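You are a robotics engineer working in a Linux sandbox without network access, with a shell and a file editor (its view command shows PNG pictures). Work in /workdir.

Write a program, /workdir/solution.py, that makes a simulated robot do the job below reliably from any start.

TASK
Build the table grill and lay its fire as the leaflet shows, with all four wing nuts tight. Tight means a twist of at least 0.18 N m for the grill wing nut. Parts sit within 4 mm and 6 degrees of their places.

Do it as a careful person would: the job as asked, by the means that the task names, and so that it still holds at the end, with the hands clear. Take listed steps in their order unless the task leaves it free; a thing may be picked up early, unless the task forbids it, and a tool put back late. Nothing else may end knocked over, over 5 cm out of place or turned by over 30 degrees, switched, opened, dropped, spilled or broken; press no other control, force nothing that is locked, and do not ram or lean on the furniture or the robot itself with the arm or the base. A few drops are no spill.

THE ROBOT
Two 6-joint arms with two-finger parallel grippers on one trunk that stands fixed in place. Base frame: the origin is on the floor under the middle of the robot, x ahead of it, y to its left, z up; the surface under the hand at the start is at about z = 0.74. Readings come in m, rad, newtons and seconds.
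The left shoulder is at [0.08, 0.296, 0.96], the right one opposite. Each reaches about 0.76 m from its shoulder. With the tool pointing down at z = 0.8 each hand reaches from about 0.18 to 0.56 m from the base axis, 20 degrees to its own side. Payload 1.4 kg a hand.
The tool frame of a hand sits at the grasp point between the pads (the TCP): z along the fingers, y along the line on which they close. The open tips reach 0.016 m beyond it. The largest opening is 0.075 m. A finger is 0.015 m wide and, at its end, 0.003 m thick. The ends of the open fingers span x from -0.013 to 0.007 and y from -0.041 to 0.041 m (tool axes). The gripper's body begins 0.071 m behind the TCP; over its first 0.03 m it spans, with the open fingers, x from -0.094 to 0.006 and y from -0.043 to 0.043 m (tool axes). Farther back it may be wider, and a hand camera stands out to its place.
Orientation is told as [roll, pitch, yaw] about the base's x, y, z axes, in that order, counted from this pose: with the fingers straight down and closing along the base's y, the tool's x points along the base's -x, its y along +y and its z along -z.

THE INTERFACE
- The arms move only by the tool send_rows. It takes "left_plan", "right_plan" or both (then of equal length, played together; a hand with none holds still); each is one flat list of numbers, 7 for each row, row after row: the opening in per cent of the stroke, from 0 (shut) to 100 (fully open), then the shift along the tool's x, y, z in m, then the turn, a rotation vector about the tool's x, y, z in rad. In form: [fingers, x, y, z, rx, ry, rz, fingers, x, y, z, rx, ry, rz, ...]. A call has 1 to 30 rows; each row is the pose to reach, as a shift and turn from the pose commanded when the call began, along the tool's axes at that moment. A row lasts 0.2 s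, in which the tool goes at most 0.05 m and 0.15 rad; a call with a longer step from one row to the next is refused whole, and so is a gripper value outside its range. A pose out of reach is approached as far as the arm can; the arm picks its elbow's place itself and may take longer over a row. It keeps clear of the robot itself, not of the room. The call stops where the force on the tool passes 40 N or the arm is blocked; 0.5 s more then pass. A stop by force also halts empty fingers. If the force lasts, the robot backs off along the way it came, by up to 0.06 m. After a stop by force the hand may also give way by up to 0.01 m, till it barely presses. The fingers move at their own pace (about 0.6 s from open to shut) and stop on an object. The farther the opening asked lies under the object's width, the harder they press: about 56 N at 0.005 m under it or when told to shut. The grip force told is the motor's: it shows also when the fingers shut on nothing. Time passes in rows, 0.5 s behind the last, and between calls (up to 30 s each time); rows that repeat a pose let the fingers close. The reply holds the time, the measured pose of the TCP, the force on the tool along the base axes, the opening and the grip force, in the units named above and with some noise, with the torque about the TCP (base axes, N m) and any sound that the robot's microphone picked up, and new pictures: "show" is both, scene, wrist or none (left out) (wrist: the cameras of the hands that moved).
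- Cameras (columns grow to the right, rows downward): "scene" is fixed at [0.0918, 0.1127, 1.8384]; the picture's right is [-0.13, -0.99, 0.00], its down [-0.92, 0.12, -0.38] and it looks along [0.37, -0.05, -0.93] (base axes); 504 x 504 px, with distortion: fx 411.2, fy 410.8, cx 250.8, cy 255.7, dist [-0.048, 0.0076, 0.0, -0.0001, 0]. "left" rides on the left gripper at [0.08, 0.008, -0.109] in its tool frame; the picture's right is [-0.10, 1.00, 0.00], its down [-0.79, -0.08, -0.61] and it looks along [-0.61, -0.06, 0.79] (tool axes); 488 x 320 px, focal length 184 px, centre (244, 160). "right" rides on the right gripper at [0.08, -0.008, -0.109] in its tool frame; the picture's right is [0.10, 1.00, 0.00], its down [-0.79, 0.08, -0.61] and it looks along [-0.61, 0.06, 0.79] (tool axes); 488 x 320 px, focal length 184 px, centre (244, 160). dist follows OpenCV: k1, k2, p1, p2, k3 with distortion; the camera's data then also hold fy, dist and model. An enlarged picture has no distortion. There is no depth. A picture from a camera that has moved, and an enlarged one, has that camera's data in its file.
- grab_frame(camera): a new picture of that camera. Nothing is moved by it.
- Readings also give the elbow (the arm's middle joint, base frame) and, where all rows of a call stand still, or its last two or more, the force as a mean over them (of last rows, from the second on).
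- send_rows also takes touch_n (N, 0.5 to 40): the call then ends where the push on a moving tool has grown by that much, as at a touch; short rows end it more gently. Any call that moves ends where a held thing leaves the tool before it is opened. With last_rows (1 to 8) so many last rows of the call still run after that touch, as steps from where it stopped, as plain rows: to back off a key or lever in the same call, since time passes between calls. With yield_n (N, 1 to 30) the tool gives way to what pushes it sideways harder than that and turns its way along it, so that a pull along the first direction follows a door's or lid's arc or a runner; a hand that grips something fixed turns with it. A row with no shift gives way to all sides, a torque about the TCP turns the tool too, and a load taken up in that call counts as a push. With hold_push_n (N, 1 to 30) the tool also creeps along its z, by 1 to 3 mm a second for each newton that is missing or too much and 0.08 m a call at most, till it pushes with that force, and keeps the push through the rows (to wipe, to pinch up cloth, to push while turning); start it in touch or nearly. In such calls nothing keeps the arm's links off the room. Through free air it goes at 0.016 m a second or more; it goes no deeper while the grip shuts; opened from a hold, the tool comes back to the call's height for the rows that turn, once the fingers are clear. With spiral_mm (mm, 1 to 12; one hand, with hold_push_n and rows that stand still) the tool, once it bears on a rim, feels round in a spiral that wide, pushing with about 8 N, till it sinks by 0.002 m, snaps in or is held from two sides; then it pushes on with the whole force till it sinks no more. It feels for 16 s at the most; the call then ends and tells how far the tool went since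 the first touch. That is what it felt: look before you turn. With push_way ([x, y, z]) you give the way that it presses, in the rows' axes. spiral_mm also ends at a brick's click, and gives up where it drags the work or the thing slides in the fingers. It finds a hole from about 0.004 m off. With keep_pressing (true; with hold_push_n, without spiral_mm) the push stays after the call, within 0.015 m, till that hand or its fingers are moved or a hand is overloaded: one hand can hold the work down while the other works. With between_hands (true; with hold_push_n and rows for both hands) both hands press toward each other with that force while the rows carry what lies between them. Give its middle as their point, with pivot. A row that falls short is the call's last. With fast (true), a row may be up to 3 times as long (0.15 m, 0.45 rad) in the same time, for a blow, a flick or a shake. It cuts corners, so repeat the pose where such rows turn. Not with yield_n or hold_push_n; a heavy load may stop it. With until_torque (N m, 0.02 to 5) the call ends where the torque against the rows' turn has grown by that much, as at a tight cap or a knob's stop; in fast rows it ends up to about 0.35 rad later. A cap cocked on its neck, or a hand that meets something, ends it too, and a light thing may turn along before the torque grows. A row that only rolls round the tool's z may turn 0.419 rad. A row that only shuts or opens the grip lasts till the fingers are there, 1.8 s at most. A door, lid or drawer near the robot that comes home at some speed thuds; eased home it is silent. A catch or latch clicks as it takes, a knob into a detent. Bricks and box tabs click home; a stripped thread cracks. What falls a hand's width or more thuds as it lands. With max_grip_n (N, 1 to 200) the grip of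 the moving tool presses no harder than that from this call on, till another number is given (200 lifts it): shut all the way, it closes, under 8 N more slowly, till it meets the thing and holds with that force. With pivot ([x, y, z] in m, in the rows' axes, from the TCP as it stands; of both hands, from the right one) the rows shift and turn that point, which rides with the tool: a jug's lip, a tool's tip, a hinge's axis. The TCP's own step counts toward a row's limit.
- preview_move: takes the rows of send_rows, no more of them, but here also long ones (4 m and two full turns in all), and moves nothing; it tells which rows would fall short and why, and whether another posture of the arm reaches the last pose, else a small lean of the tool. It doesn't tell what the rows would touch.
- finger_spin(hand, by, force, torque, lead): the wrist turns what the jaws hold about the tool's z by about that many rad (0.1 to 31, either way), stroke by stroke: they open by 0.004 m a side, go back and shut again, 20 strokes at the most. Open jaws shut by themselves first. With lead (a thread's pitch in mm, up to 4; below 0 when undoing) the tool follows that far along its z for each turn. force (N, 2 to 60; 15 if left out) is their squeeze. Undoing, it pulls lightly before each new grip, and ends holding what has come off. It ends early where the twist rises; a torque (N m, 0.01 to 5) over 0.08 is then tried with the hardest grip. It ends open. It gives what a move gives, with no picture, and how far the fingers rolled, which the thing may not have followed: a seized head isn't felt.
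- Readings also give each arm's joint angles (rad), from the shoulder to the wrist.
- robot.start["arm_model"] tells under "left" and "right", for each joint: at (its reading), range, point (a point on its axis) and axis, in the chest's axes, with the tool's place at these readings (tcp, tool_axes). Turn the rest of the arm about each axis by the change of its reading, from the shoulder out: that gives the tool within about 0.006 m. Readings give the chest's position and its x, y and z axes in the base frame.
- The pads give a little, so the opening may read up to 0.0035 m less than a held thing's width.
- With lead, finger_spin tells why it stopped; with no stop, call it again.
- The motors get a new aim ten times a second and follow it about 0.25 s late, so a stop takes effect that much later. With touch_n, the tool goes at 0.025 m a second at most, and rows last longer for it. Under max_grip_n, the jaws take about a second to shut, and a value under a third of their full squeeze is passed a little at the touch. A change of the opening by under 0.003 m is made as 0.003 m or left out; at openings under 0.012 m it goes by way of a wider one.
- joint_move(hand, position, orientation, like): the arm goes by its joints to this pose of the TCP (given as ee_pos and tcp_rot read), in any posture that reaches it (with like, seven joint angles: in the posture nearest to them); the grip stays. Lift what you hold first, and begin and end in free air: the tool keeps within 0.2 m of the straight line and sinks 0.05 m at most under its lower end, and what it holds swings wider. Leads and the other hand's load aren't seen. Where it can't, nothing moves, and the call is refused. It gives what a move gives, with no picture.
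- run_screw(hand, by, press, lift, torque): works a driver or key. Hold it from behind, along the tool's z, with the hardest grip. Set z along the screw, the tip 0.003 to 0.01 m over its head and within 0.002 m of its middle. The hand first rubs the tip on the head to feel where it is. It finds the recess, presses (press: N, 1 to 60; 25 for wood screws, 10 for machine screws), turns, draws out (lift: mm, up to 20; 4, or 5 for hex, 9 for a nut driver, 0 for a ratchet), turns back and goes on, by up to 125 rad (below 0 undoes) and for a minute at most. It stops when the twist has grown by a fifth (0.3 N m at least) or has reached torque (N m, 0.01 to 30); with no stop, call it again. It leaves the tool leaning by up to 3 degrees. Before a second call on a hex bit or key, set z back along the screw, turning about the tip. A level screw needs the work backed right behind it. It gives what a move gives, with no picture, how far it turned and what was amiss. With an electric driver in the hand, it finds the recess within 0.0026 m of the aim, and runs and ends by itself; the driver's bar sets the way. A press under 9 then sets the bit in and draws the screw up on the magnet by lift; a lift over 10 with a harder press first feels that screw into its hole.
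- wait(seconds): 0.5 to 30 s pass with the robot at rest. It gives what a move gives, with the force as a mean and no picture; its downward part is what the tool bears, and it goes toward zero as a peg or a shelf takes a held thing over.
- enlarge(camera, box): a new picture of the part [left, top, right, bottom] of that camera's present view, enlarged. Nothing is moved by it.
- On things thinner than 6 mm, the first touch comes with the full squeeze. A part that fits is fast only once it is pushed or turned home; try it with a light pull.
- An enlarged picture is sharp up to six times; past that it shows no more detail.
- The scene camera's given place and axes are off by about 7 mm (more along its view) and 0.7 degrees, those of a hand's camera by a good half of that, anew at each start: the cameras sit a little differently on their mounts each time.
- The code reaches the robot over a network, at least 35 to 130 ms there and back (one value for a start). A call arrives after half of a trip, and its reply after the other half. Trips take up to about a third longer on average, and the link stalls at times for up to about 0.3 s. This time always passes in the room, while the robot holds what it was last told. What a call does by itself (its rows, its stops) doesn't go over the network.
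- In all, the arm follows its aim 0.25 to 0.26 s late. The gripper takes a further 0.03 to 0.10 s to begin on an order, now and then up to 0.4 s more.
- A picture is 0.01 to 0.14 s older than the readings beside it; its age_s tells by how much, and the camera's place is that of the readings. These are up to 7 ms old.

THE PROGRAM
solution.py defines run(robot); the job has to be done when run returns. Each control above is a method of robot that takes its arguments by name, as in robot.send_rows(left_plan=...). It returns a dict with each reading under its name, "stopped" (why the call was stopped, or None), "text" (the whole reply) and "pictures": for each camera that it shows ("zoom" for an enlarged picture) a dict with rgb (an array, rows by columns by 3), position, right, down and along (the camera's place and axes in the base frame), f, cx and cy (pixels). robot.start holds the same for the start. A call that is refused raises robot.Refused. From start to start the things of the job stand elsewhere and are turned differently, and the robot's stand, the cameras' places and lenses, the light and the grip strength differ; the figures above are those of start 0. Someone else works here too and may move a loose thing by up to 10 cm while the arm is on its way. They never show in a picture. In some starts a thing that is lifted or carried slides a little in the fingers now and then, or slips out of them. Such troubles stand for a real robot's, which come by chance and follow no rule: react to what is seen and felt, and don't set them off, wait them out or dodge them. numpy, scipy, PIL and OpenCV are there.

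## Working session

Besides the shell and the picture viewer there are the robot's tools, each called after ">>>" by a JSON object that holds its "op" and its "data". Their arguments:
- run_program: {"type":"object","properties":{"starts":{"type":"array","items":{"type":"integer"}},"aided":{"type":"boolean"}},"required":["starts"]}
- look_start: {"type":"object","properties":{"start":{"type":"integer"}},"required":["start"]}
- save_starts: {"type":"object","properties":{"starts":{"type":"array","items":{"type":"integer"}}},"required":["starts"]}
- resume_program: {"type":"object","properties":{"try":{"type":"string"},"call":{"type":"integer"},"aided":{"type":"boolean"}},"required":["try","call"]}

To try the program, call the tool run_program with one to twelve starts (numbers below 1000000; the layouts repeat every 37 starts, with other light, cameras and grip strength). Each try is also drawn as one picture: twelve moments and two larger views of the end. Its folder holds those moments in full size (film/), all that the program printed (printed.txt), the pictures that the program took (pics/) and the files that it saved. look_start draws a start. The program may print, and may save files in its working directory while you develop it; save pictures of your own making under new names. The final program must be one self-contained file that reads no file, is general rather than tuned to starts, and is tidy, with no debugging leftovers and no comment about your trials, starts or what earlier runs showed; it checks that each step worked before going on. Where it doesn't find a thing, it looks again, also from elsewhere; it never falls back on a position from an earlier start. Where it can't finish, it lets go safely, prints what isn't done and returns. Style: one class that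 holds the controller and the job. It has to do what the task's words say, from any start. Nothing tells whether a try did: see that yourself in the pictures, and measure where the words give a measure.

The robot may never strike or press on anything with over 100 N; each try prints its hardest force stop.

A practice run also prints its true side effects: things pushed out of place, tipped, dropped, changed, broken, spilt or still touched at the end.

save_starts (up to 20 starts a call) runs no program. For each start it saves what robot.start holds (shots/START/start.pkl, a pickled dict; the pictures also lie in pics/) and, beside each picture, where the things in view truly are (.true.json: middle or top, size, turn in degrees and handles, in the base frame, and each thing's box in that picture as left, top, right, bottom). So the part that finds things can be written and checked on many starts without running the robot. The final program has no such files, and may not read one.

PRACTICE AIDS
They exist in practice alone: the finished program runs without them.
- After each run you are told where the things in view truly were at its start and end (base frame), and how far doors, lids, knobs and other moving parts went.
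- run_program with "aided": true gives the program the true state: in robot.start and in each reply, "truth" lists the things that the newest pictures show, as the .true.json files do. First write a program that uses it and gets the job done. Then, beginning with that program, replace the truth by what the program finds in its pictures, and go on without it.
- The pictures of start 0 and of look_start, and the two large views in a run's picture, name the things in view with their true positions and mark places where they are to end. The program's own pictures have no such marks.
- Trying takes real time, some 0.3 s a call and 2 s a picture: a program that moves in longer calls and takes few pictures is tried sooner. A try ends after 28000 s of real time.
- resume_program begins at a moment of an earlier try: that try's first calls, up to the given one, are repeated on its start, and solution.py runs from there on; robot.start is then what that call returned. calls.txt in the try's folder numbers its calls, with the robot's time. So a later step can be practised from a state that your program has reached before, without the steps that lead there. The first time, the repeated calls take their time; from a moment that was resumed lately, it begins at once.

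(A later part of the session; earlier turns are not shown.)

```bash
cd /workdir && cat src/7_plan.py
```

```text
    # ------------------------------------------------------------ planning

    def loose(self, name):
        return [part for part in self.all(name) if part.seat is None]

    def due(self, name):
        """The loose parts of a kind that may be taken next; any that lie on the grill come first."""
        back, size = inv(self.plate.place), self.plate.body.high[:2]
        loose = self.loose(name)
        return [part for part in loose if (abs(apply(back, self.corners(part)))[:, :2] < size).all(1).any()] or loose

    def seats(self, name):
        """The free seats of a kind of part as poses on the foot plate, each in all the turns that will do."""
        base = self.all("bowl")[0].seat @ flat(0, 0, -0.026) if name == "shield" else np.eye(4)
        taken = [part.seat for part in self.all(name) if part.seat is not None]
        spots = [base @ pose(np.array(spot) * MM) for spot in KINDS[name].seats]
        spots = [spot for spot in spots if all(norm((spot - other)[:3, 3]) > 0.01 for other in taken)]
        if name == "bowl" and spots:  # its pockets go to the back unless the arms can hardly work there
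            back, front = sorted(turns_of("plate", spots[0]), key=lambda spot: -(self.plate.place @ spot)[0, 1])
            spots = [back if self.shield_cost(back) < self.shield_cost(front) + 4 else front]
        return [turns_of(name, spot) for spot in spots]

    def guides(self, name, seat):
        """The parts that decide where exactly a seat is."""
        if name in ("bowl", "handle", "nut"):
            reach = 0.2 if name == "bowl" else 0.06
            return [leg for leg in self.all("leg") if norm((leg.seat - seat)[:2, 3]) < reach]
        return self.all({"pan": "", "leg": "", "log": "grate", "lighter": "grate"}.get(name, "bowl"))

    def goal(self, name, seat):
        """A seat's pose in the room; it follows its guides, though only halfway if the part lies loose on them."""
        guides, shift = self.guides(name, seat), np.eye(4)
        if name in ("bowl", "handle", "nut"):
            due, found = [np.array([apply(getattr(leg, field), STUD_TIP) for leg in guides]) * (1, 1, 0)
                          for field in ("seat", "place")]
            arms = due - due.mean(0)
            yaw = np.cross(arms, found - found.mean(0))[:, 2].sum() / max((arms ** 2).sum(), 1e-9)
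            shift = flat(*found.mean(0), yaw) @ pose(-due.mean(0))
        elif guides:
            shift = step(unstep(guides[0].place @ inv(guides[0].seat)) * (1 if KINDS[name].guided else 0.5))
        return self.where(self.plate) @ shift @ seat

    def strain(self, arm, tools, lift):
        """What it costs to work at these tool poses; infinite if they, or the poses above, are out of reach."""
        room = np.minimum(leeway(self.posture(arm, tools)), leeway(self.posture(arm, above(tools, lift))))
        sight = PAD - arm.mount[:3, 3]
        tilt, slant = [np.arccos((-tools[..., 2, :3] @ way).clip(-1, 1)) for way in (UP, sight / norm(sight))]
        cost = (tilt / 0.6) ** 2 + 4 * (slant - 0.7).clip(0) ** 2 + 5 * (0.25 - room).clip(0)
        return np.where((room > 0.035) & (tilt < 1.15), cost, np.inf)

    @staticmethod
    def best_opening(tool, width, cloud, lift):
        """The most room that the open hand has on its way down to a pose, and the opening that gives it."""
        choices = []
        for opening in np.minimum(width + np.array([0.02, 0.013, 0.008]), STROKE):
            room = 0.006
            for height in np.linspace(0, lift, 4):
                if room > 0:
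                    room = min(room, hand_clearance(above(tool, height), opening, cloud, far=0.006))
            choices.append((room, opening))
            if room > 0.0055:
                break
        return max(choices)

    def plan(self, part, goals, lift, start=None, limit=np.inf, checks=150, known=None, others=None):
        """The cheapest way to take a part and bring it to one of these poses with one grip, if there is one."""
        start = self.where(part) if start is None else start
        grips = grips_of(part.kind, bool(start[2, 2] < 0.95))
        downward = np.maximum(grips[0][:, :, 2] @ start[2], grips[1][:, :, 2] @ goals[0][2]) < -0.4
        takes, holds, widths, costs = [column[downward] for column in grips]
        picks, places = start @ takes, np.array(goals)[:, None] @ holds
        totals = np.array([costs + self.distrust(arm, picks) + self.strain(arm, picks, HOVER)
                           + self.distrust(arm, places) + 1.5 * self.strain(arm, places, lift) for arm in self.arms])
        totals[[arm.held is not None for arm in self.arms]] = np.inf
        others = self.cloud(part) if others is None else others
        best, known = None, {} if known is None else known
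        checks += len(known)

        def room(tool, width, at, height):
            key = tuple(np.r_[tool.ravel(), width].round(4))
            if key not in known:
                near = others[norm(others - tool[:3, 3]) < 0.26]
                known[key] = self.best_opening(tool, width, np.vstack([near, apply(at, part.body.cloud)]), height)
            return known[key]

        for index in np.argsort(totals, axis=None):
            side, goal, grip = np.unravel_index(index, totals.shape)
            cost = totals[side, goal, grip]
            if cost >= limit or len(known) > checks:
                break
            first, opening = room(picks[grip], widths[grip], start, HOVER)
            if first > 0.001:
                second, release = room(places[goal, grip], widths[grip], goals[goal], lift)
                cost += 300 * ((0.005 - np.array([first, second])).clip(0)).sum()
                if second > 0.001 and cost < limit:
                    limit = cost
                    best = Bag(arm=self.arms[side], part=part, goal=goal, seat=None, cost=cost, take=takes[grip],
                               hold=holds[grip], width=widths[grip], opening=opening, release=release)
        return best

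    def foreseen(self, part):
        """Points on the things besides a part, and on the grill as it will stand."""
        grill = [apply(self.where(self.plate) @ pose(np.array(seat) * MM), KINDS[name].body.cloud)
                 for name in ("leg", "bowl", "handle", "nut") for seat in KINDS[name].seats]
        return np.vstack([self.cloud(part), *grill])

    def distrust(self, arm, tools):
        """The cost of these tool poses for being like the ones that have led to trouble."""
        return sum(2 * np.exp(-((tools - tool) ** 2 * (5, 5, 5, 1000)).sum((-1, -2)))
                   for other, tool in self.tried if other is arm)

    def shield_cost(self, seat):
        """What it costs to bring the wind shield to the pockets of a bowl on this seat."""
        goal = self.goal("bowl", seat) @ pose(np.subtract(KINDS["shield"].seats[0], KINDS["bowl"].seats[0]) * MM)
        plans = [self.plan(part, turns_of("shield", goal), 0.04) for part in self.all("shield")]
        return sum(plan.cost if plan else 99 for plan in plans)

    def plan_step(self, name):
        """The plan for the hardest of a kind's free seats, with the part that suits it best."""
        plans = []
        for seats in self.seats(name):
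            goals, best = [self.goal(name, seat) for seat in seats], None
            for part in self.due(name):
                best = self.plan(part, goals, KINDS[name].clear * MM, limit=best.cost if best else np.inf) or best
            if best:
                best.seat = seats[best.goal]
                plans.append(best)
        return max(plans, key=lambda plan: plan.cost, default=None)

    def free_spots(self, part):
        """Upright poses for a part with room round them, the handiest first. The grate may lie across the bowl."""
        if part.kind == "grate":
            yield from (self.where(self.all("bowl")[0]) @ flat(x, 0, 0.045, PI / 2) for x in (0, 0.025, -0.025))
        points = np.mgrid[0.24:0.56:0.02, -0.4:0.5:0.02].reshape(2, -1).T
        inside = np.minimum(points - np.min(self.sites, 0), np.max(self.sites, 0) - points).min(1)
        points = points[inside > 0.3 * part.body.high[0]]
        cloud, used = self.cloud(part), []
        for point in points[np.argsort(norm((points - (0.34, 0)) * (1.5, 1)))]:
            if all(norm(point - other) > 0.05 for other in used):
                near = cloud[norm(cloud[:, :2] - point) < 0.18] * (1, 1, 0) + (0, 0, TABLE + 0.002)
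                for yaw in np.arange(0, KINDS[part.kind].period - 0.01, PI / 6):
                    spot = flat(*point, TABLE, yaw)
                    if (abs(apply(inv(spot), near))[:, :2] - part.body.high[:2]).max(1).min(initial=1) > 0.02:
                        used.append(point)
                        yield spot

    def plan_relay(self, name, direct):
        """The plan to set a part down from where it goes home much better than by the direct plan, if there is one."""
        seats = turns_of(name, direct.seat) if direct else sum(self.seats(name), [])
        goals = [self.goal(name, seat) for seat in seats]
        best, limit = None, direct.cost - 1.5 if direct else np.inf
        for part in self.due(name) if limit > 0.5 else ():
            known = {}
            self.plan(part, [self.where(part)], 0, checks=400, known=known)
            free = any(room > 0.001 for room, _ in known.values()) or self.where(part)[2, 2] < 0.9
            for spot in islice(self.free_spots(part), 72 if free else 0):
                spots = turns_of(name, spot)
                first = len(known) < 800 and self.plan(part, spots, 0.025, None, limit / 0.3, 30, known)
                rest = first and limit - 0.3 * first.cost
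                second = first and self.plan(part, goals, KINDS[name].clear * MM, spot, rest, 30, known)
                if second:
                    best, limit = first, second.cost + 0.3 * first.cost - 0.3
                    best.spot, best.rest = spots[first.goal], np.eye(4)
        return best

    def plan_turn(self, part):
        """The plan to set a fallen part down so that it tips upright or else lies handier for that, if there is one.

        A nut goes on a handle, since the hand can lean farther up there.
        """
        rest = max(rests_of(part.kind), key=lambda rest: rest[2, :3] @ self.where(part)[2, :3])
        if rest[2, 2] > 0.95 or part.kind == "shield" or not self.plan(part, [self.where(part)], 0):
            return None
        lean, known = leaning(part.body, rest), {}
        handles = self.all("handle") if part.kind == "nut" else []
        points = [apply(self.where(handle), handle.body.high * UP) for handle in handles]
        points += list(dict.fromkeys(tuple(spot[:3, 3]) for spot in self.free_spots(part)))[:25]
        spots = np.array([[flat(*point, yaw) for yaw in np.arange(12) * PI / 6] for point in points])
        for end, frames in product((lean, rest), spots):
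            goals = (np.vstack(spots[:2]) if part.kind == "nut" else frames) @ lean
            if end is rest:
                frames = [frame for frame in frames if self.plan(part, goals, 0.025, frame @ rest, 17, 30, known)]
            plan = len(frames) and self.plan(part, frames @ end, 0.025, None, 18, 60, known)
            if plan:
                plan.spot, plan.rest = frames[plan.goal], end
                return plan
        return None

    def plan_handover(self, giver):
        """The plan for the other hand to take the shield from one that holds it by its edges, and where they meet."""
        part, plans = giver.held, []
        for seat in self.seats(part.kind)[0]:
            goal = self.goal(part.kind, seat)
            hand = apply(goal @ inv(part.place), hand_cloud(STROKE))
            plan = self.plan(part, [goal], KINDS[part.kind].clear * MM, goal, others=np.r_[self.cloud(part), hand])
            if plan:
                plan.seat = seat
                plans.append(plan)
        spots = np.array([flat(x, 0, TABLE + 0.2, yaw) @ pose(turn=(roll, 0, 0)) @ pose(-part.body.centre)
                          for x in (0.36, 0.42, 0.48) for yaw in np.arange(24) * PI / 12
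                          for roll in np.arange(-5, 6) * PI / 12])
        for plan in sorted(plans, key=lambda plan: plan.cost):
            hands = [(giver, spots @ inv(part.place) @ pose(-back * UP)) for back in (0, HOVER)]
            hands += [(plan.arm, spots @ raised(plan.take, back)) for back in (0, HOVER)]
            room = np.min([leeway(self.posture(arm, tools)) for arm, tools in hands], 0)
            apart = sum(-arm.side * tools[:, 1, 2] for arm, tools in hands)
            best = np.argmax(np.where(room > 0.04, apart + 5 * room.clip(0, 0.3), -np.inf))
            if room[best] > 0.04:
                plan.spot = spots[best]
                return plan
        raise RuntimeError("the shield cannot be passed to the other hand")

    def face_up(self, part):
        """Of the faces that a fallen part may as well stand on, settle on that to which it is turned most easily."""
        goals = [flat(*part.place[:2, 3], TABLE, yaw) for yaw in np.arange(12) * PI / 6]
        plans = [self.plan(part, goals, 0.025, part.place @ roll, checks=40) for roll in KINDS[part.kind].rolls]
        roll = KINDS[part.kind].rolls[np.argmin([plan.cost if plan else np.inf for plan in plans])]
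        self.lay(part, part.place @ roll)

    @staticmethod
    def topples(part, way):
        """Whether a part is a handle on its edge, which falls flat when its top is drawn this way."""
        return part.kind == "handle" and abs(part.place[:3, 2] @ way) > 0.96

    def shifts(self, part, way, stride):
        """Ever longer shifts of a part with their costs, if any makes it easier to grip, nearer or more free."""
        others = self.cloud(part, *self.all("trunk")) * (1, 1, 0) + (0, 0, TABLE + 0.003)
        fixed = self.cloud(*(thing for thing in self.things if thing.kind in ORDER and not thing.parent))
        shifts, rooms, costs = np.outer(np.arange(9) * stride, way), [], []
        least = min(0.003, clearance(part.body, apply(inv(part.place), fixed)) - 0.002)
        for shift in shifts:
            moved = pose(shift) @ part.place
            if costs and clearance(part.body, apply(inv(moved), fixed)) < least:
                break
            rooms.append(max(clearance(part.body, apply(inv(moved), others)), 0))
            bumps = sum(room < min(rooms[0], 0.002) for room in rooms)
            remote = max(self.distance(moved[:3, 3]) - 0.44, 0) + 3 * max(0.25 - moved[0, 3], 0)
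            grip = self.plan(part, [moved], 0, moved, 14, 40)
            costs.append(40 * (remote - rooms[-1]) + 4 * norm(shift) + 0.8 * bumps + (grip.cost if grip else 14) / 2)
        if self.topples(part, way) and len(costs) > 3:
            costs[3] -= 10
        costs = np.where(np.less(costs, costs[0] - 0.3), costs, np.inf)
        return list(zip(costs, shifts)) if costs.min() < np.inf else []

    def hooks(self, part, way):
        """Arms and tool poses from which the shut fingers draw a part a way, with their costs and how they ride up.

        Steep fingers behind a square upper edge on the part's middle line are best; pressing on its top is worst.
        """
        start, choices = self.where(part), []
        points = apply(start, part.body.cloud)
        heights = points @ (start[:3, 1] * np.sign(start[2, 1]) if part.kind == "shield" else UP)
        tops = points[heights > heights.max() - 0.001]
        gaps, behind, solid = [-depth_in(part.body.planes, apply(inv(start), probes - 0.002 * UP))
                               for probes in (tops - HOOK * way, tops - 0.014 * way, [tops.mean(0)])]
        free = (np.minimum(gaps, behind) > 0.0045) & (tops[:, 2] > TABLE + 0.006) & (not self.topples(part, way))
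        tips = tops[free] - HOOK * way
        tips = np.array([tops.mean(0), *(tips[norm(tips - tip) < 0.009].mean(0) for tip in tips[::4])])
        hooked = np.arange(len(tips)) > 0
        tolls = (np.r_[3 if solid < 0.009 else np.inf, 500 * (HOOK - gaps[free][::4])]
                 + 2 * abs(np.cross(tips - points.mean(0), way)[:, 2]) / part.body.high[:2].max())
        for arm, lean, roll in product(self.arms, np.arange(12) * 0.1, np.arange(8) * PI / 4):
            for heading in np.arctan2(*(start - arm.foot)[1::-1, 3]), PI:
                turn = pointing(heading, lean, roll)
                tools = np.tile(turn, (len(tips), 1, 1))
                tools[:, :3, 3] += tips - np.outer(hooked, way) * ((apply(turn, FINGER_ENDS) @ way).max() - 0.002)
                room = np.minimum(leeway(self.posture(arm, tools)), leeway(self.posture(arm, raised(tools, 0.03))))
                rides = np.where(hooked, riding(turn, way), 1)
                costs = tolls + 2 * rides ** 2 + lean ** 2 + 3 * (0.25 - room).clip(0) + self.distrust(arm, tools)
                reached = sorted(np.flatnonzero((room > 0.035) & (costs < np.inf)), key=costs.item)
                choices += [(costs[i], arm, tools[i], rides[i]) for i in {*reached[:4:3], *reached[-1:]}]
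        return sorted(choices, key=lambda choice: choice[0])

    def plan_drag(self, part, stride=0.01):
        """The arm, the tool's pose at a part (in its frame) and the shift with which to draw it to a handier place."""
        others, best = self.cloud(part), Bag(cost=np.inf)
        others = others[norm(others - self.where(part)[:3, 3]) < 0.35]
        for way in np.c_[ring(1.0), np.zeros(16)]:
            shifts = self.shifts(part, way, stride)
            for toll, arm, tool, ride in self.hooks(part, way) if shifts else ():
                low = raised(tool, -HOOK * (1 - ride))
                for cost, shift in shifts if toll + min(cost for cost, _ in shifts) < best.cost else ():
                    moved = pose(shift * 1.1) @ low if shift.any() else above(tool, 0.03)
                    if leeway(self.posture(arm, moved)) < 0.03 or hand_clearance(moved, 0, others, far=0.003) < 0.002:
                        break
                    if toll + cost < best.cost:
                        best = Bag(cost=toll + cost, arm=arm, part=part, take=inv(part.place) @ tool, shift=shift,
                                   opening=0, press=ride * min(4 + 170 * part.body.high[:2].min(), 12))
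        return best if best.cost < np.inf else None
```

```bash
cd /workdir && cat src/8_work.py
```

```text
    # ------------------------------------------------------------ taking and setting

    def approach(self, plan, heights):
        """Bring the fingers to a part by these heights, looking at it on the way."""
        arm, part = plan.arm, plan.part
        planned = self.where(part)
        self.open_to(arm, plan.opening)
        self.tried.append((arm, planned @ plan.take))
        self.travel(arm, above(planned @ plan.take, heights[0] + HOVER / 2))
        for height in (*heights, None):
            stand = part.parent if part.parent is not self.plate else None
            view = self.picture_of(arm.camera, self.corners(part, stand or part), 0.01 + (height or 0))
            if part.parent:
                self.measure(view, part.parent, least=0.45, wide=True)
            fit = self.examine(view, part)
            if fit.score < KINDS[part.kind].seen and len(fit.points) > HIDDEN:
                self.forget(part)
                raise RuntimeError(f"the {part.kind} is not where it was")
            if norm(self.corners(part) - apply(planned, part.body.box)).max() > 0.016 and height:
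                raise RuntimeError(f"the {part.kind} lies elsewhere than planned")
            if height is not None:
                tool = above(self.where(part) @ plan.take, height)
                self.move(arm, tool, 0.5 if height else 0.3)
            if height:
                self.settle(arm, tool, JAWS, 0.003 if height > 0.02 else 0.0018, 0.3)

    def close_in(self, arm, tool, within):
        """Bring the open fingers, which are round a part, exactly to their pose."""
        self.settle(arm, tool, JAWS, within, tries=3)
        self.settle(arm, tool, JAWS, 0.003, tries=3)
        if self.miss(arm, tool, JAWS, 0.7) > 0.004:
            raise RuntimeError(f"the {arm.name} hand does not get into place")

    def grasp(self, plan, squeeze):
        arm, part = plan.arm, plan.part
        plan.origin = self.where(part)
        self.close_in(arm, plan.origin @ plan.take, 0.0014)
        if part.kind == "shield" and plan.width > 0.02:  # its edges are so low that the fingers must bear on the table
            self.drive(arm, [arm.joints.q], learn=0, force=4 * self.where(arm.tool)[:3, 2] * (0, 0, 1))
        actual = inv(self.where(arm.tool)) @ plan.origin
        self.set_fingers(arm, 0, max_grip_n=squeeze)
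        wedge = 0.03 * norm(rotvec(inv(plan.take) @ plan.hold))
        if not max(plan.width - 0.0045, 0.0008) < arm.width < plan.width + wedge + 0.003:
            self.unsettle(part, arm.camera)
            raise RuntimeError(f"the fingers missed the {part.kind}")
        # The pads centre the part and square it up; along them it stays where it was.
        slide = unstep(pose(-PAD) @ actual @ plan.hold @ pose(PAD)) * ALONG_PADS
        place = pose(PAD) @ step(slide) @ pose(-PAD) @ inv(plan.hold)
        self.put(part, arm.tool, place, spread_of((1.2, 0.6, 1), (40, 60, 25)), inv(place) @ pose(PAD))
        arm.held, arm.plan, arm.empty_bias = part, plan, arm.bias

    def draw_up(self, arm, level, forces):
        """Draw the held part up its stand, with one of these forces after the other, till the tool is at a level."""
        start = self.where(arm.tool)
        for force in forces:
            self.move(arm, raised(start, level - start[2, 3]), 0.25, learn=0, force=force)
            if self.where(arm.tool)[2, 3] > level - 0.001:
                return
        raise RuntimeError(f"the {arm.held.kind} sticks in its stand")

    def take(self, plan):
        """Grip a part and lift it.

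        One that is taken aslant from a stand would jam there, so it is held lightly and pressed upright till it is
        nearly out.
        """
        arm, part, squeeze = plan.arm, plan.part, KINDS[plan.part.kind].squeeze
        stood = part.parent not in (None, self.plate)
        across = self.where(part)[:3, 1] * np.sign((plan.take - plan.hold)[1, 2].round(3))
        lightly = stood and across.any()
        self.approach(plan, (0.022, 0.0) if plan.opening > plan.width + 0.015 else (0.026, 0.014, 0.0))
        self.grasp(plan, 15 if lightly else squeeze)
        part.seat, level = None, self.where(arm.tool)[2, 3]
        if lightly:
            upright = across * min(0.18 * self.reply[f"{arm.name}_grip_force"], 4)
            self.draw_up(arm, level + 0.012, [UP * 0.4 * n + upright * (1 + 0.4 * np.sin(2 * n)) for n in range(20)])
            self.drive(arm, [arm.joints.q], learn=0)
            self.set_fingers(arm, 0, max_grip_n=squeeze)
        if stood:
            self.draw_up(arm, level + 0.025, [UP * (1 + 1.5 * n) + across * 0.5 * n * (n % 2) for n in range(18)])
        for _ in range(3 if stood else 1):
            self.withdraw(arm, 0.02 if stood else HOVER, learn=0.8)
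            if abs(self.reply[f"{arm.name}_ft_torque"][2]) < 0.3:  # a twist shows that one end is still caught
                break
        self.see_held(self.picture_of(arm.camera, self.corners(part)), arm)

    def see_held(self, view, arm):
        """Measure the part in an arm's fingers, in which it may have swung round or slid down. Gives the fit."""
        part, slid = arm.held, arm.width < arm.plan.width - 0.0045
        if self.pinched(part) and view.camera is arm.camera:
            return self.measure(view, part)
        fit = self.examine(view, part)
        if slid or fit.score < 0.45 and len(fit.points) > HIDDEN:
            places = [pose(PAD, (0, swing, 0)) @ pose(-PAD) @ part.place for swing in np.arange(-5, 6) * 0.25]
            places += [part.place @ flat(0, 0, -drop) for drop in np.arange(0.005, part.body.high[2] / 2, 0.005)]
            spread = spread_of(2, 60) * (ALONG_PADS if self.pinched(part) else 1)
            fit.score = self.best_of(view, part, [*places, inv(arm.plan.hold)], spread).score
            arm.plan.width = arm.width
        return fit

    def hand_over(self, giver):
        """Pass the shield to the other hand. Gives that hand's plan."""
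        plan = self.plan_handover(giver)
        taker, part = plan.arm, plan.part
        self.travel(giver, plan.spot @ inv(part.place))
        self.see_held(self.picture_of(giver.camera, self.corners(part)), giver)
        taker.opening = plan.opening
        self.travel(taker, self.where(part) @ raised(plan.take, HOVER))
        for back in (0.026, 0):
            self.measure(self.picture_of(taker.camera, self.corners(part), 0.02), part)
            tool = self.where(part) @ raised(plan.take, back)
            self.move(taker, tool, 0.3)
            self.settle(taker, tool, JAWS, 0.003)
        self.grasp(plan, KINDS[part.kind].squeeze)
        giver.held, giver.bias = None, giver.empty_bias
        self.set_fingers(giver, STROKE)
        self.move(giver, self.where(giver.tool) @ pose(-HOVER * UP), 0.3)
        return plan

    def drag(self, plan):
        """Draw a part over the table with the shut fingers behind one of its upper edges, and find it again."""
        arm, part = plan.arm, plan.part
        self.approach(plan, (0.006,))
        tool, way = raised(part.place @ plan.take, -HOOK), plan.shift / norm(plan.shift)
        goal = pose(plan.shift + way * HOOK / 2) @ tool
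        stopped = self.move(arm, tool, 0.15, learn=0, force=-UP * plan.press / 2)
        for pull in (0.5, 2, 4):
            if not stopped and (goal - self.where(arm.tool))[:3, 3] @ way > 0.008:
                stopped = self.move(arm, goal, 0.15, learn=0, force=way * pull + (0.4 * way - UP) * plan.press)
        self.drive(arm, [arm.joints.q], learn=0)
        before, part.place = part.place, flat(*(self.where(arm.tool) - tool)[:2, 3], 0) @ part.place
        self.withdraw(arm, 0.03)
        self.forget(part, False)
        self.search([part.kind], True)
        if any(norm((other.place - before)[:2, 3]) < 0.004 for other in self.loose(part.kind)):
            raise RuntimeError(f"the {part.kind} does not follow the fingers")

    def withdraw(self, arm, height=0.04, learn=0.3):
        """Lift the hand or, if it is caught, draw it back along its fingers."""
        tool = self.where(arm.tool)
        if self.move(arm, self.lifted(arm, tool, tool[2, 3] + height), 0.35, learn=learn):
            self.move(arm, tool @ pose((0, 0, -height)), 0.2, learn=0)

    def steer(self, arm, seat, shift):
        """The tool's pose at which the held part has this shift from its seat."""
        return pose(shift) @ self.goal(arm.held.kind, seat) @ inv(arm.held.place)

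    def sight(self, arm, seat):
        """Measure the held part and what it is to meet in one view. Tells whether the grill was seen."""
        part = arm.held
        view = self.picture_of(arm.camera, self.corners(part, self.plate))
        fit = None if self.pinched(part) else self.see_held(view, arm)
        seen = self.measure(view, self.plate, least=0.45, wide=True).score > 0.45
        seen |= any([self.measure(view, guide).score > 0.6 for guide in self.guides(part.kind, seat)])
        if self.pinched(part):
            for camera in self.arms[arm.side > 0].camera, self.scene:
                side = self.picture_of(camera, self.corners(part, self.plate), 0.015, zoom=5)
                if self.measure(side, self.plate, least=0.45, wide=True).score > 0.45:
                    if self.see_held(side, arm).score > SEEN:
                        self.see_held(view, arm)
                        return seen
            fit = self.see_held(view, arm)
        if fit.score < 0.4 and len(fit.points) > HIDDEN:
            raise RuntimeError(f"the {part.kind} is not seen in the fingers")
        return seen

    def offset(self, arm, seat):
        """The held part's step from its seat, in the axes of the room."""
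        goal, actual = self.goal(arm.held.kind, seat), self.where(arm.held)
        return np.r_[(actual - goal)[:3, 3], rotvec(actual @ inv(goal))]

    def hover(self, plan, shift):
        """Line the held part up at this shift from its seat."""
        arm, part = plan.arm, plan.part
        foot, play = apply(part.place, part.body.box[:4]), KINDS[part.kind].play * MM
        self.move(arm, self.steer(arm, plan.seat, shift), speed=0.3)
        for _ in range(2):
            self.sight(arm, plan.seat)
            tool = self.steer(arm, plan.seat, shift)
            if self.settle(arm, tool, foot, play, 0.3, 3):
                return
            if self.miss(arm, tool, foot, 0.3) > 0.007:
                raise RuntimeError(f"the {part.kind} is caught over its place")
        self.settle(arm, tool, foot, play + 0.0007, 0.3, 4)

    def lower(self, plan, shift, speed=0.1):
        """Lower the held part toward this shift from its seat. Gives the step from the seat that is then seen."""
        self.move(plan.arm, self.steer(plan.arm, plan.seat, shift), speed, learn=0)
        swing = plan.part.body.high[:2].max() * np.array([60, 350, 60])  # a long part gives way where it lands
        self.doubt(plan.part, spread_of((0.2, 0, 0.2), swing), inv(plan.part.place) @ pose(PAD))
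        self.sight(plan.arm, plan.seat)
        return self.offset(plan.arm, plan.seat)

    def enter(self, plan):
        """Bring the held part into what guides it; each try that lands beside it teaches the next its aim.

        A leg that lands on its socket's rim also shows by how much its distance from the camera is misjudged.
        """
        part, this = plan.part, KINDS[plan.part.kind]
        lead = touch = this.lead * MM
        aside, error, foot = np.zeros(2), np.zeros(3), this.body.box[:4]
        for attempt in range(10):
            self.hover(plan, error + (*aside, touch + 0.004 + 0.02 * this.body.high[0]))
            offset = self.lower(plan, error + (*aside, touch - this.push * MM))
            off = apply(inv(pose(error) @ self.goal(part.kind, plan.seat)) @ self.where(part), foot) - foot
            lined_up = abs(off[:, :2]).max() < this.play * MM
            inside = off[:, 2].max() < lead - 0.0022 or lined_up and off[:, 2].min() < lead - 0.003
            if inside and (this.guided or norm(offset[:2]) < 0.0015 + 0.0002 * attempt):
                return offset
            if offset[2] > lead + 0.012 and attempt:
                break
            touch = np.clip(offset[2], lead, lead + 0.004)
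            dither = 0.0002 * min(attempt, 5) * np.array([np.cos(2.4 * attempt), np.sin(2.4 * attempt)])
            aside = np.clip(aside - 0.6 * (offset[:2] - error[:2] - dither), -0.003, 0.003)
            if attempt % 3 == 2 and this.body.high[0] > 0.06:
                self.unsettle(part, plan.arm.camera)
            if part.kind == "leg" and offset[2] < lead + 0.0025:
                ray = (self.where(part) - self.where(plan.arm.camera))[:3, 3]
                error = 0.8 * (offset[2] - lead) * ray / ray[2]
        raise RuntimeError(f"the {part.kind} does not go in")

    def set_in(self, plan):
        """Carry the held part to its seat and set it down there."""
        arm, name = plan.arm, plan.part.kind
        clear, foot = UP * KINDS[name].clear * MM, apply(plan.part.place, plan.part.body.box[:4])
        self.tried.append((arm, self.goal(name, plan.seat) @ plan.hold))
        self.travel(arm, self.steer(arm, plan.seat, clear))
        if not self.sight(arm, plan.seat):
            self.find_plate()
            self.travel(arm, self.steer(arm, plan.seat, clear))
        self.settle(arm, self.steer(arm, plan.seat, clear), foot, 0.005, 0.3, 2)
        offset, rest = self.enter(plan), THREAD if name == "nut" else 0
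        if offset[2] > rest + 0.02:
            offset = self.lower(plan, UP * (rest + 0.008), 0.2)
        within = 0.005 if name == "shield" else 0.0035 if KINDS[name].guided else 0.0026
        for depth, over in ((0.002, 0.0015), (0.007, 0.0015), (0.014, 0.002), (0.025, 0.003)):
            if offset[2] > rest + (over if KINDS[name].guided else 0.003) and norm(offset[:2]) < within:
                offset = self.lower(plan, UP * (rest - depth), 0.12)
        if abs(offset[2] - rest) > 0.003 or norm(offset[:2]) > within:
            raise RuntimeError(f"the {name} does not go home")

    def let_go(self, arm, parent):
        """End any push and open the fingers; the part is then thought to stay on this parent where it is."""
        part = arm.held
        self.put(part, parent, inv(self.where(parent)) @ self.where(part), spread_of(1.2, (15, 15, 30)))
        arm.held, arm.bias = None, arm.empty_bias
        self.drive(arm, [arm.joints.q], learn=0)
        self.set_fingers(arm, arm.plan.release)

    def set_down(self, arm, spot, rest=np.eye(4)):
        """Put the held part down on a spot in this rest; from one that only leans, it tips upright."""
        part = arm.held
        self.travel(arm, raised(spot @ rest @ inv(part.place), 0.025))
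        self.look(arm.camera, part)
        self.move(arm, raised(spot @ rest @ inv(part.place), -0.005), speed=0.15, learn=0)
        self.let_go(arm, None)
        found = part.place @ inv(rest)
        self.lay(part, flat(*found[:2, 3], spot[2, 3], yaw_of(found)) @ (rest if rest[2, 2] < 0.5 else np.eye(4)))
< truncated lines 259-266 >
...e)
            costs = self.strain(arm, tools, 0.025)
            for i in np.argsort(costs)[:300]:
                if costs[i] < np.inf and hand_clearance(tools[i], arm.plan.release, cloud) > 0.001:
                    return self.set_down(arm, spots[i])
        self.set_down(arm, arm.plan.origin)

    def leave(self, plan):
        """Let go of a part on its seat, and see that it sits there."""
        arm, part = plan.arm, plan.part
        self.let_go(arm, self.plate)
        part.seat, part.turned, part.tight = plan.seat, 0.0, False
        part.place = flat(*part.place[:2, 3], plan.seat[2, 3] + THREAD * (part.kind == "nut"), yaw_of(part.place))
        self.withdraw(arm)
        if not self.sitting(arm, [part]):
            self.inspect([part])

    def sitting(self, arm, parts):
        """Those of these parts that a hand's camera clearly sees on their seats."""
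        view = self.picture_of(arm.camera, self.corners(*parts, self.plate))
        self.measure(view, self.plate, least=0.45, wide=True)
        for part in parts:
            part.score = self.examine(view, part).score
        return [part for part in parts if part.score > 0.62 and not self.astray(part)]

    def astray(self, part):
        """Whether a part is farther from its seat than it may be, with a margin for the error of seeing."""
        goals, weights = [self.goal(part.kind, part.seat)], np.ones(3)
        if not KINDS[part.kind].guided:
            grate, weights = self.all("grate")[0], np.array([1, 1, 0.5])
            goals = [base @ part.seat for base in (self.where(self.plate), self.where(grate) @ inv(grate.seat))]
        for goal in goals:
            off = inv(goal) @ self.where(part)
            moves = apply(off, part.body.box) - part.body.box
            shift, turn = moves.mean(0), rotvec(off) * (1, 1, part.kind not in ("nut", "lighter"))
            if part.kind == "nut":
                shift[2] = max(shift[2] - THREAD, 0)
            if norm(shift * weights) > 0.0032 or norm(turn) > 0.085 or np.ptp(moves[:, 2]) > 0.0036:
                return True
        return False

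    def inspect(self, parts):
        """Look at seated parts from above; one that is off its seat, or gone, counts as loose again."""
        for distance in (0.22, 0.27):
            arm = parts and self.visit(self.corners(*parts).mean(0), distance)
            if arm:
                good = self.sitting(arm, parts)
                parts = [part for part in parts if part not in good]
        for part in parts:
            if part.score < 0.45:
                self.forget(part)
            elif self.astray(part):
                part.seat = None
            else:
                continue
            raise RuntimeError(f"the {part.kind} does not sit in its place")

    # ------------------------------------------------------------ the wing nuts

    def widest_stroke(self, nut):
        """The arm, the tilt and the first and last yaw with which a hand can turn a nut farthest."""
        centre, cloud, choices = apply(self.where(nut), NUT_GRIP), self.cloud(nut), []
        cloud = cloud[cloud[:, 2] > centre[2] - 0.008]
        for arm in self.arms:
            yaws = np.arctan2(*(centre - arm.foot[:3, 3])[1::-1]) + np.arange(2.4, -2.4, -0.1)
            for tilt in np.arange(0, 0.7, 0.11):
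                tools = np.array([tool_pose(centre, yaw, tilt) @ pose(-PAD) for yaw in yaws])
                low, high = [leeway(self.posture(arm, raised(tools, lift))) for lift in (0, 0.02)]
                reached = (low > 0.04) & (high > 0)
                free = [fits and hand_clearance(tool, 0.046, cloud) > 0.004 for fits, tool in zip(reached, tools)]
                for first, last in np.flatnonzero(np.diff([False, *free, False])).reshape(-1, 2):
                    span = yaws[first] - yaws[last - 1]
                    spare = max(span - 3.5, 0) / 2
                    choices.append((min(span, 3.5) - tilt, arm, tilt, yaws[first] - spare, yaws[last - 1] + spare))
        if not choices:
            raise RuntimeError("a wing nut cannot be reached")
        return max(choices, key=lambda choice: choice[0])[1:]

    def twist(self, arm, nut, tilt, first, last, lift=0.0, speed=1.0, **options):
        """Turn the tool about a nut's stud from one yaw to another."""
        centre = apply(self.where(nut), NUT_GRIP) + UP * lift
        tools = [tool_pose(centre, yaw, tilt) @ pose(-PAD) for yaw in np.linspace(first, last, 25)[1:]]
        return self.drive(arm, self.posture(arm, np.array(tools)), speed, learn=0, **options)

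    def hand_yaw(self, arm, near):
        T = self.where(arm.tool)
        return near + wrap(np.arctan2(-T[0, 1], T[1, 1]) - near)

    def find_wings(self, arm, nut):
        """See how a nut stands on its stud."""
        view = self.picture_of(arm.camera, self.corners(nut), 0.045)
        self.measure(view, self.plate, least=0.45)
        self.put(nut, self.plate, flat(*nut.place[:3, 3], yaw_of(nut.place)), spread_of(0.8, (10, 10, 80)))
        if self.examine(view, nut, False).score < SEEN:
            self.withdraw(arm, 0.025)
            self.inspect([nut])
            raise RuntimeError("a wing nut was lost from sight")

    def stroke(self, arm, nut, tilt, first, last):
        """Turn the gripped nut on. Tells whether it has come tight."""
        quick = nut.turned + first - last < TURNS - 2
        stopped = self.twist(arm, nut, tilt, first, last, -0.001, 2.8 if quick else 0.8, fast=quick, until_torque=0.22)
        for _ in range(8 if stopped else 0):
            yaw = self.hand_yaw(arm, (first + last) / 2)
            if yaw < last + 0.05:
                break
            self.twist(arm, nut, tilt, yaw, yaw - 0.12, speed=0.4)
            if self.reply[f"{arm.name}_ft_torque"][2] > TIGHT:
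                return True
        return False

    def tighten(self, nut):
        """Turn a nut down its thread, stroke by stroke, till it bears the twist."""
        arm, tilt, top, bottom = self.widest_stroke(nut)
        yaw = None
        for _ in range(70):
            # The pads take the hub or the wings' tips, whichever lets the stroke begin sooner.
            wings = yaw_of(self.where(nut))
            quarters = np.floor((top + 0.2 - wings) / (PI / 2))
            first = min(wings + quarters * PI / 2, top)
            last = max(bottom, first - PI if top - first < 0.5 else top - 0.15 - PI)
            arm.opening = 0.048
            if yaw is None:
                self.travel(arm, raised(tool_pose(apply(self.where(nut), NUT_GRIP), first, tilt) @ pose(-PAD), 0.02))
            else:
                self.twist(arm, nut, tilt, yaw, first, 0.003, 2.8, fast=True)
            self.find_wings(arm, nut)
            grip = tool_pose(apply(self.where(nut), NUT_GRIP), first, tilt) @ pose(-PAD)
            if yaw is None:
                self.settle(arm, raised(grip, 0.02), JAWS, 0.003, 0.3)
            self.move(arm, grip, speed=0.4)
            self.close_in(arm, grip, 0.0024 if nut.turned else 0.0014)
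            self.set_fingers(arm, 0, max_grip_n=200)
            first = self.hand_yaw(arm, first)
            tight = self.stroke(arm, nut, tilt, first, last)
            yaw = self.hand_yaw(arm, (first + last) / 2)
            nut.turned += first - yaw
            nut.place = nut.place @ flat(0, 0, (yaw - first) / (2 * PI) * MM, yaw - first)
            arm.opening = 0.048
            self.drive(arm, [arm.joints.q], learn=0)
            if tight:
                self.withdraw(arm, 0.025)
                self.find_wings(arm, nut)
                if nut.place[2, 3] < nut.seat[2, 3] + 0.002:
                    nut.tight = True
                    return
                yaw = None
        raise RuntimeError("a wing nut does not come tight")

    # ------------------------------------------------------------ the job

    def prepare(self):
        """Find the things and learn the errors of the arms and the cameras."""
        self.survey(list(self.missing()))
        self.search(["plate"], sweeps=2)
        if not self.plate:
            raise RuntimeError("the foot plate is not found")
        for arm in self.arms:
            self.calibrate(arm)
        for stand in self.all("leg stand") + self.all("shield stand"):
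            self.scan(stand.place[:2, 3], list(self.missing()))
        self.search(list(self.missing()))

    def find_pockets(self, bowl):
        """See from near by on which side the bowl has its pockets."""
        arm = self.visit(self.where(bowl)[:3, 3], 0.25) or self.visit(self.where(bowl)[:3, 3], 0.32)
        view = self.picture_of(arm.camera if arm else self.scene, self.corners(bowl), 0.03)
        self.measure(view, bowl, wide=True)
        if self.best_of(view, bowl, [bowl.place, bowl.place @ flat(0, 0, 0, PI)], np.zeros(6)).score < SEEN:
            self.forget(bowl)
            raise RuntimeError("the bowl is not where it was")

    def give_up_on(self, name):
        """Forget the loose parts of a kind, to find them anew."""
        for part in self.due(name):
            self.forget(part)
        raise RuntimeError(f"no grip brings the {name} to its place")

    def mount(self, plan):
        """Take a part and put it in its place, trying anew from above if it does not go in."""
        self.take(plan)
        if plan.seat is None:
            plan = self.hand_over(plan.arm)
        for left in range(10 if plan.part.kind == "shield" else 3)[::-1]:
            try:
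                self.set_in(plan)
                break
            except RuntimeError:
                if not (left and plan.arm.held):
                    raise
                self.withdraw(plan.arm, KINDS[plan.part.kind].clear * MM - 0.01)
        self.leave(plan)

    def make_room(self):
        """Move a part that could not be gripped with the grill standing beside it. Tells whether there was one."""
        near = [part for name in ORDER[3:-1] for part in self.loose(name)
                if self.drags < 6 and norm((part.place - self.plate.place)[:2, 3]) < 0.21]
        for part in near:
            if not self.plan(part, [part.place], 0, limit=3, others=self.foreseen(part)):
                plan = self.plan(part, [part.place], 0, limit=3)
                drag = not plan and self.distance(part.place[:3, 3]) < 0.45 and self.plan_drag(part)
                self.drags += bool(plan or drag)
                if plan:
                    self.take(plan)
                    self.put_aside(plan.arm)
                elif drag:
                    self.drag(drag)
                if plan or drag:
                    return True
        return False

    def shift_on(self, name):
        """Bring a loose part to its place or, where no grip does that well, to one from where it goes better."""
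        if name == "bowl":
            self.find_pockets(self.loose(name)[0])
        for part in self.loose(name):
            if part.parent is None and part.place[2, 2] < 0.5 and len(KINDS[name].rolls) > 1:
                self.face_up(part)
        fallen = next((part for part in self.loose("shield") if name == "shield" and part.parent is None), None)
        plan = self.plan(fallen, [fallen.place], 0) if fallen else self.plan_step(name)
        relay = name != "shield" and self.plan_relay(name, plan)
        if not (plan or relay):
            relay = next(filter(None, map(self.plan_turn, self.due(name))), None)
        handy = any(way.cost < 18 - 10 * self.where(way.part)[2, 2] + 2 * self.drags for way in (plan, relay) if way)
        hard = [part for part in self.due(name) if part.parent is None and not handy]
        strides = (0.01,) if plan or relay else (0.01, 0.025)
        drag = next(filter(None, (self.plan_drag(part, stride) for stride in strides for part in hard)), None)
        if drag:
            self.drags += 1
            self.drag(drag)
        elif relay:
            self.take(relay)
            self.set_down(relay.arm, relay.spot, relay.rest)
        elif plan:
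            self.mount(plan)
            self.drags = 0
        else:
            self.give_up_on(name)

    def advance(self, name):
        """Do the next piece of work in the step for a kind of part. Tells whether the step is done."""
        seated = [part for part in self.all(name) if part.seat is not None]
        slack = [part for part in seated if name == "nut" and not part.tight]
        if slack:
            self.tighten(slack[0])
        elif len(seated) == len(KINDS[name].seats):
            self.inspect(self.all("log") + seated if name == "lighter" else [])
            return True
        elif not self.loose(name):
            self.search([other for other in self.missing() if other.startswith(name)], True, 2)
            if not self.loose(name):
                self.phantoms = []
                raise RuntimeError(f"the {name} is not found")
        elif seated or name != "leg" or not self.make_room():
            self.shift_on(name)
            self.tried = []
        return False

    def recover(self):
        """After a trouble: free the hands, lift them clear, and look for what has gone astray."""
        for arm in self.arms:
            if arm.held:
                self.withdraw(arm, 0.02)
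                self.put_aside(arm)
            elif not arm.parked:
                self.set_fingers(arm, max(arm.opening, arm.width + 0.01))
                self.withdraw(arm, 0.03)
        self.search([name for name, _ in self.clues], True)

    def build(self):
        """Work through the leaflet. Gives the steps that are not done."""
        left, troubles, troubled, ready = ORDER, 0, False, False
        for _ in range(150):
            try:
                if troubled:
                    self.recover()
                troubled = False
                if not ready:
                    self.prepare()
                    ready = True
                # A step whose part has left its seat again is taken up anew.
                undone = [name for name in ORDER if name in left or self.loose(name) or name in self.missing()]
                if self.advance(undone[0]):
                    left, troubles = undone[1:], 0
            except (RuntimeError, ValueError, self.robot.Refused) as trouble:
                print(f"Trouble: {trouble}")
                troubles, troubled = troubles + 1, True
            if not left or troubles > 12:
                break
        return left

    def finish(self):
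        """Set down what a hand may still hold, and take both hands clear."""
        for arm, action in product(self.arms, (self.put_aside, self.park)):
            try:
                if arm.held or action == self.park:
                    action(arm)
            except (RuntimeError, ValueError, self.robot.Refused) as trouble:
                print(f"Trouble: {trouble}")


def run(robot):
    builder = GrillBuilder(robot)
    left = builder.build()
    builder.finish()
    print(f"Not done: {', '.join(left)}." if left else "The grill is built and its fire is laid.")
```

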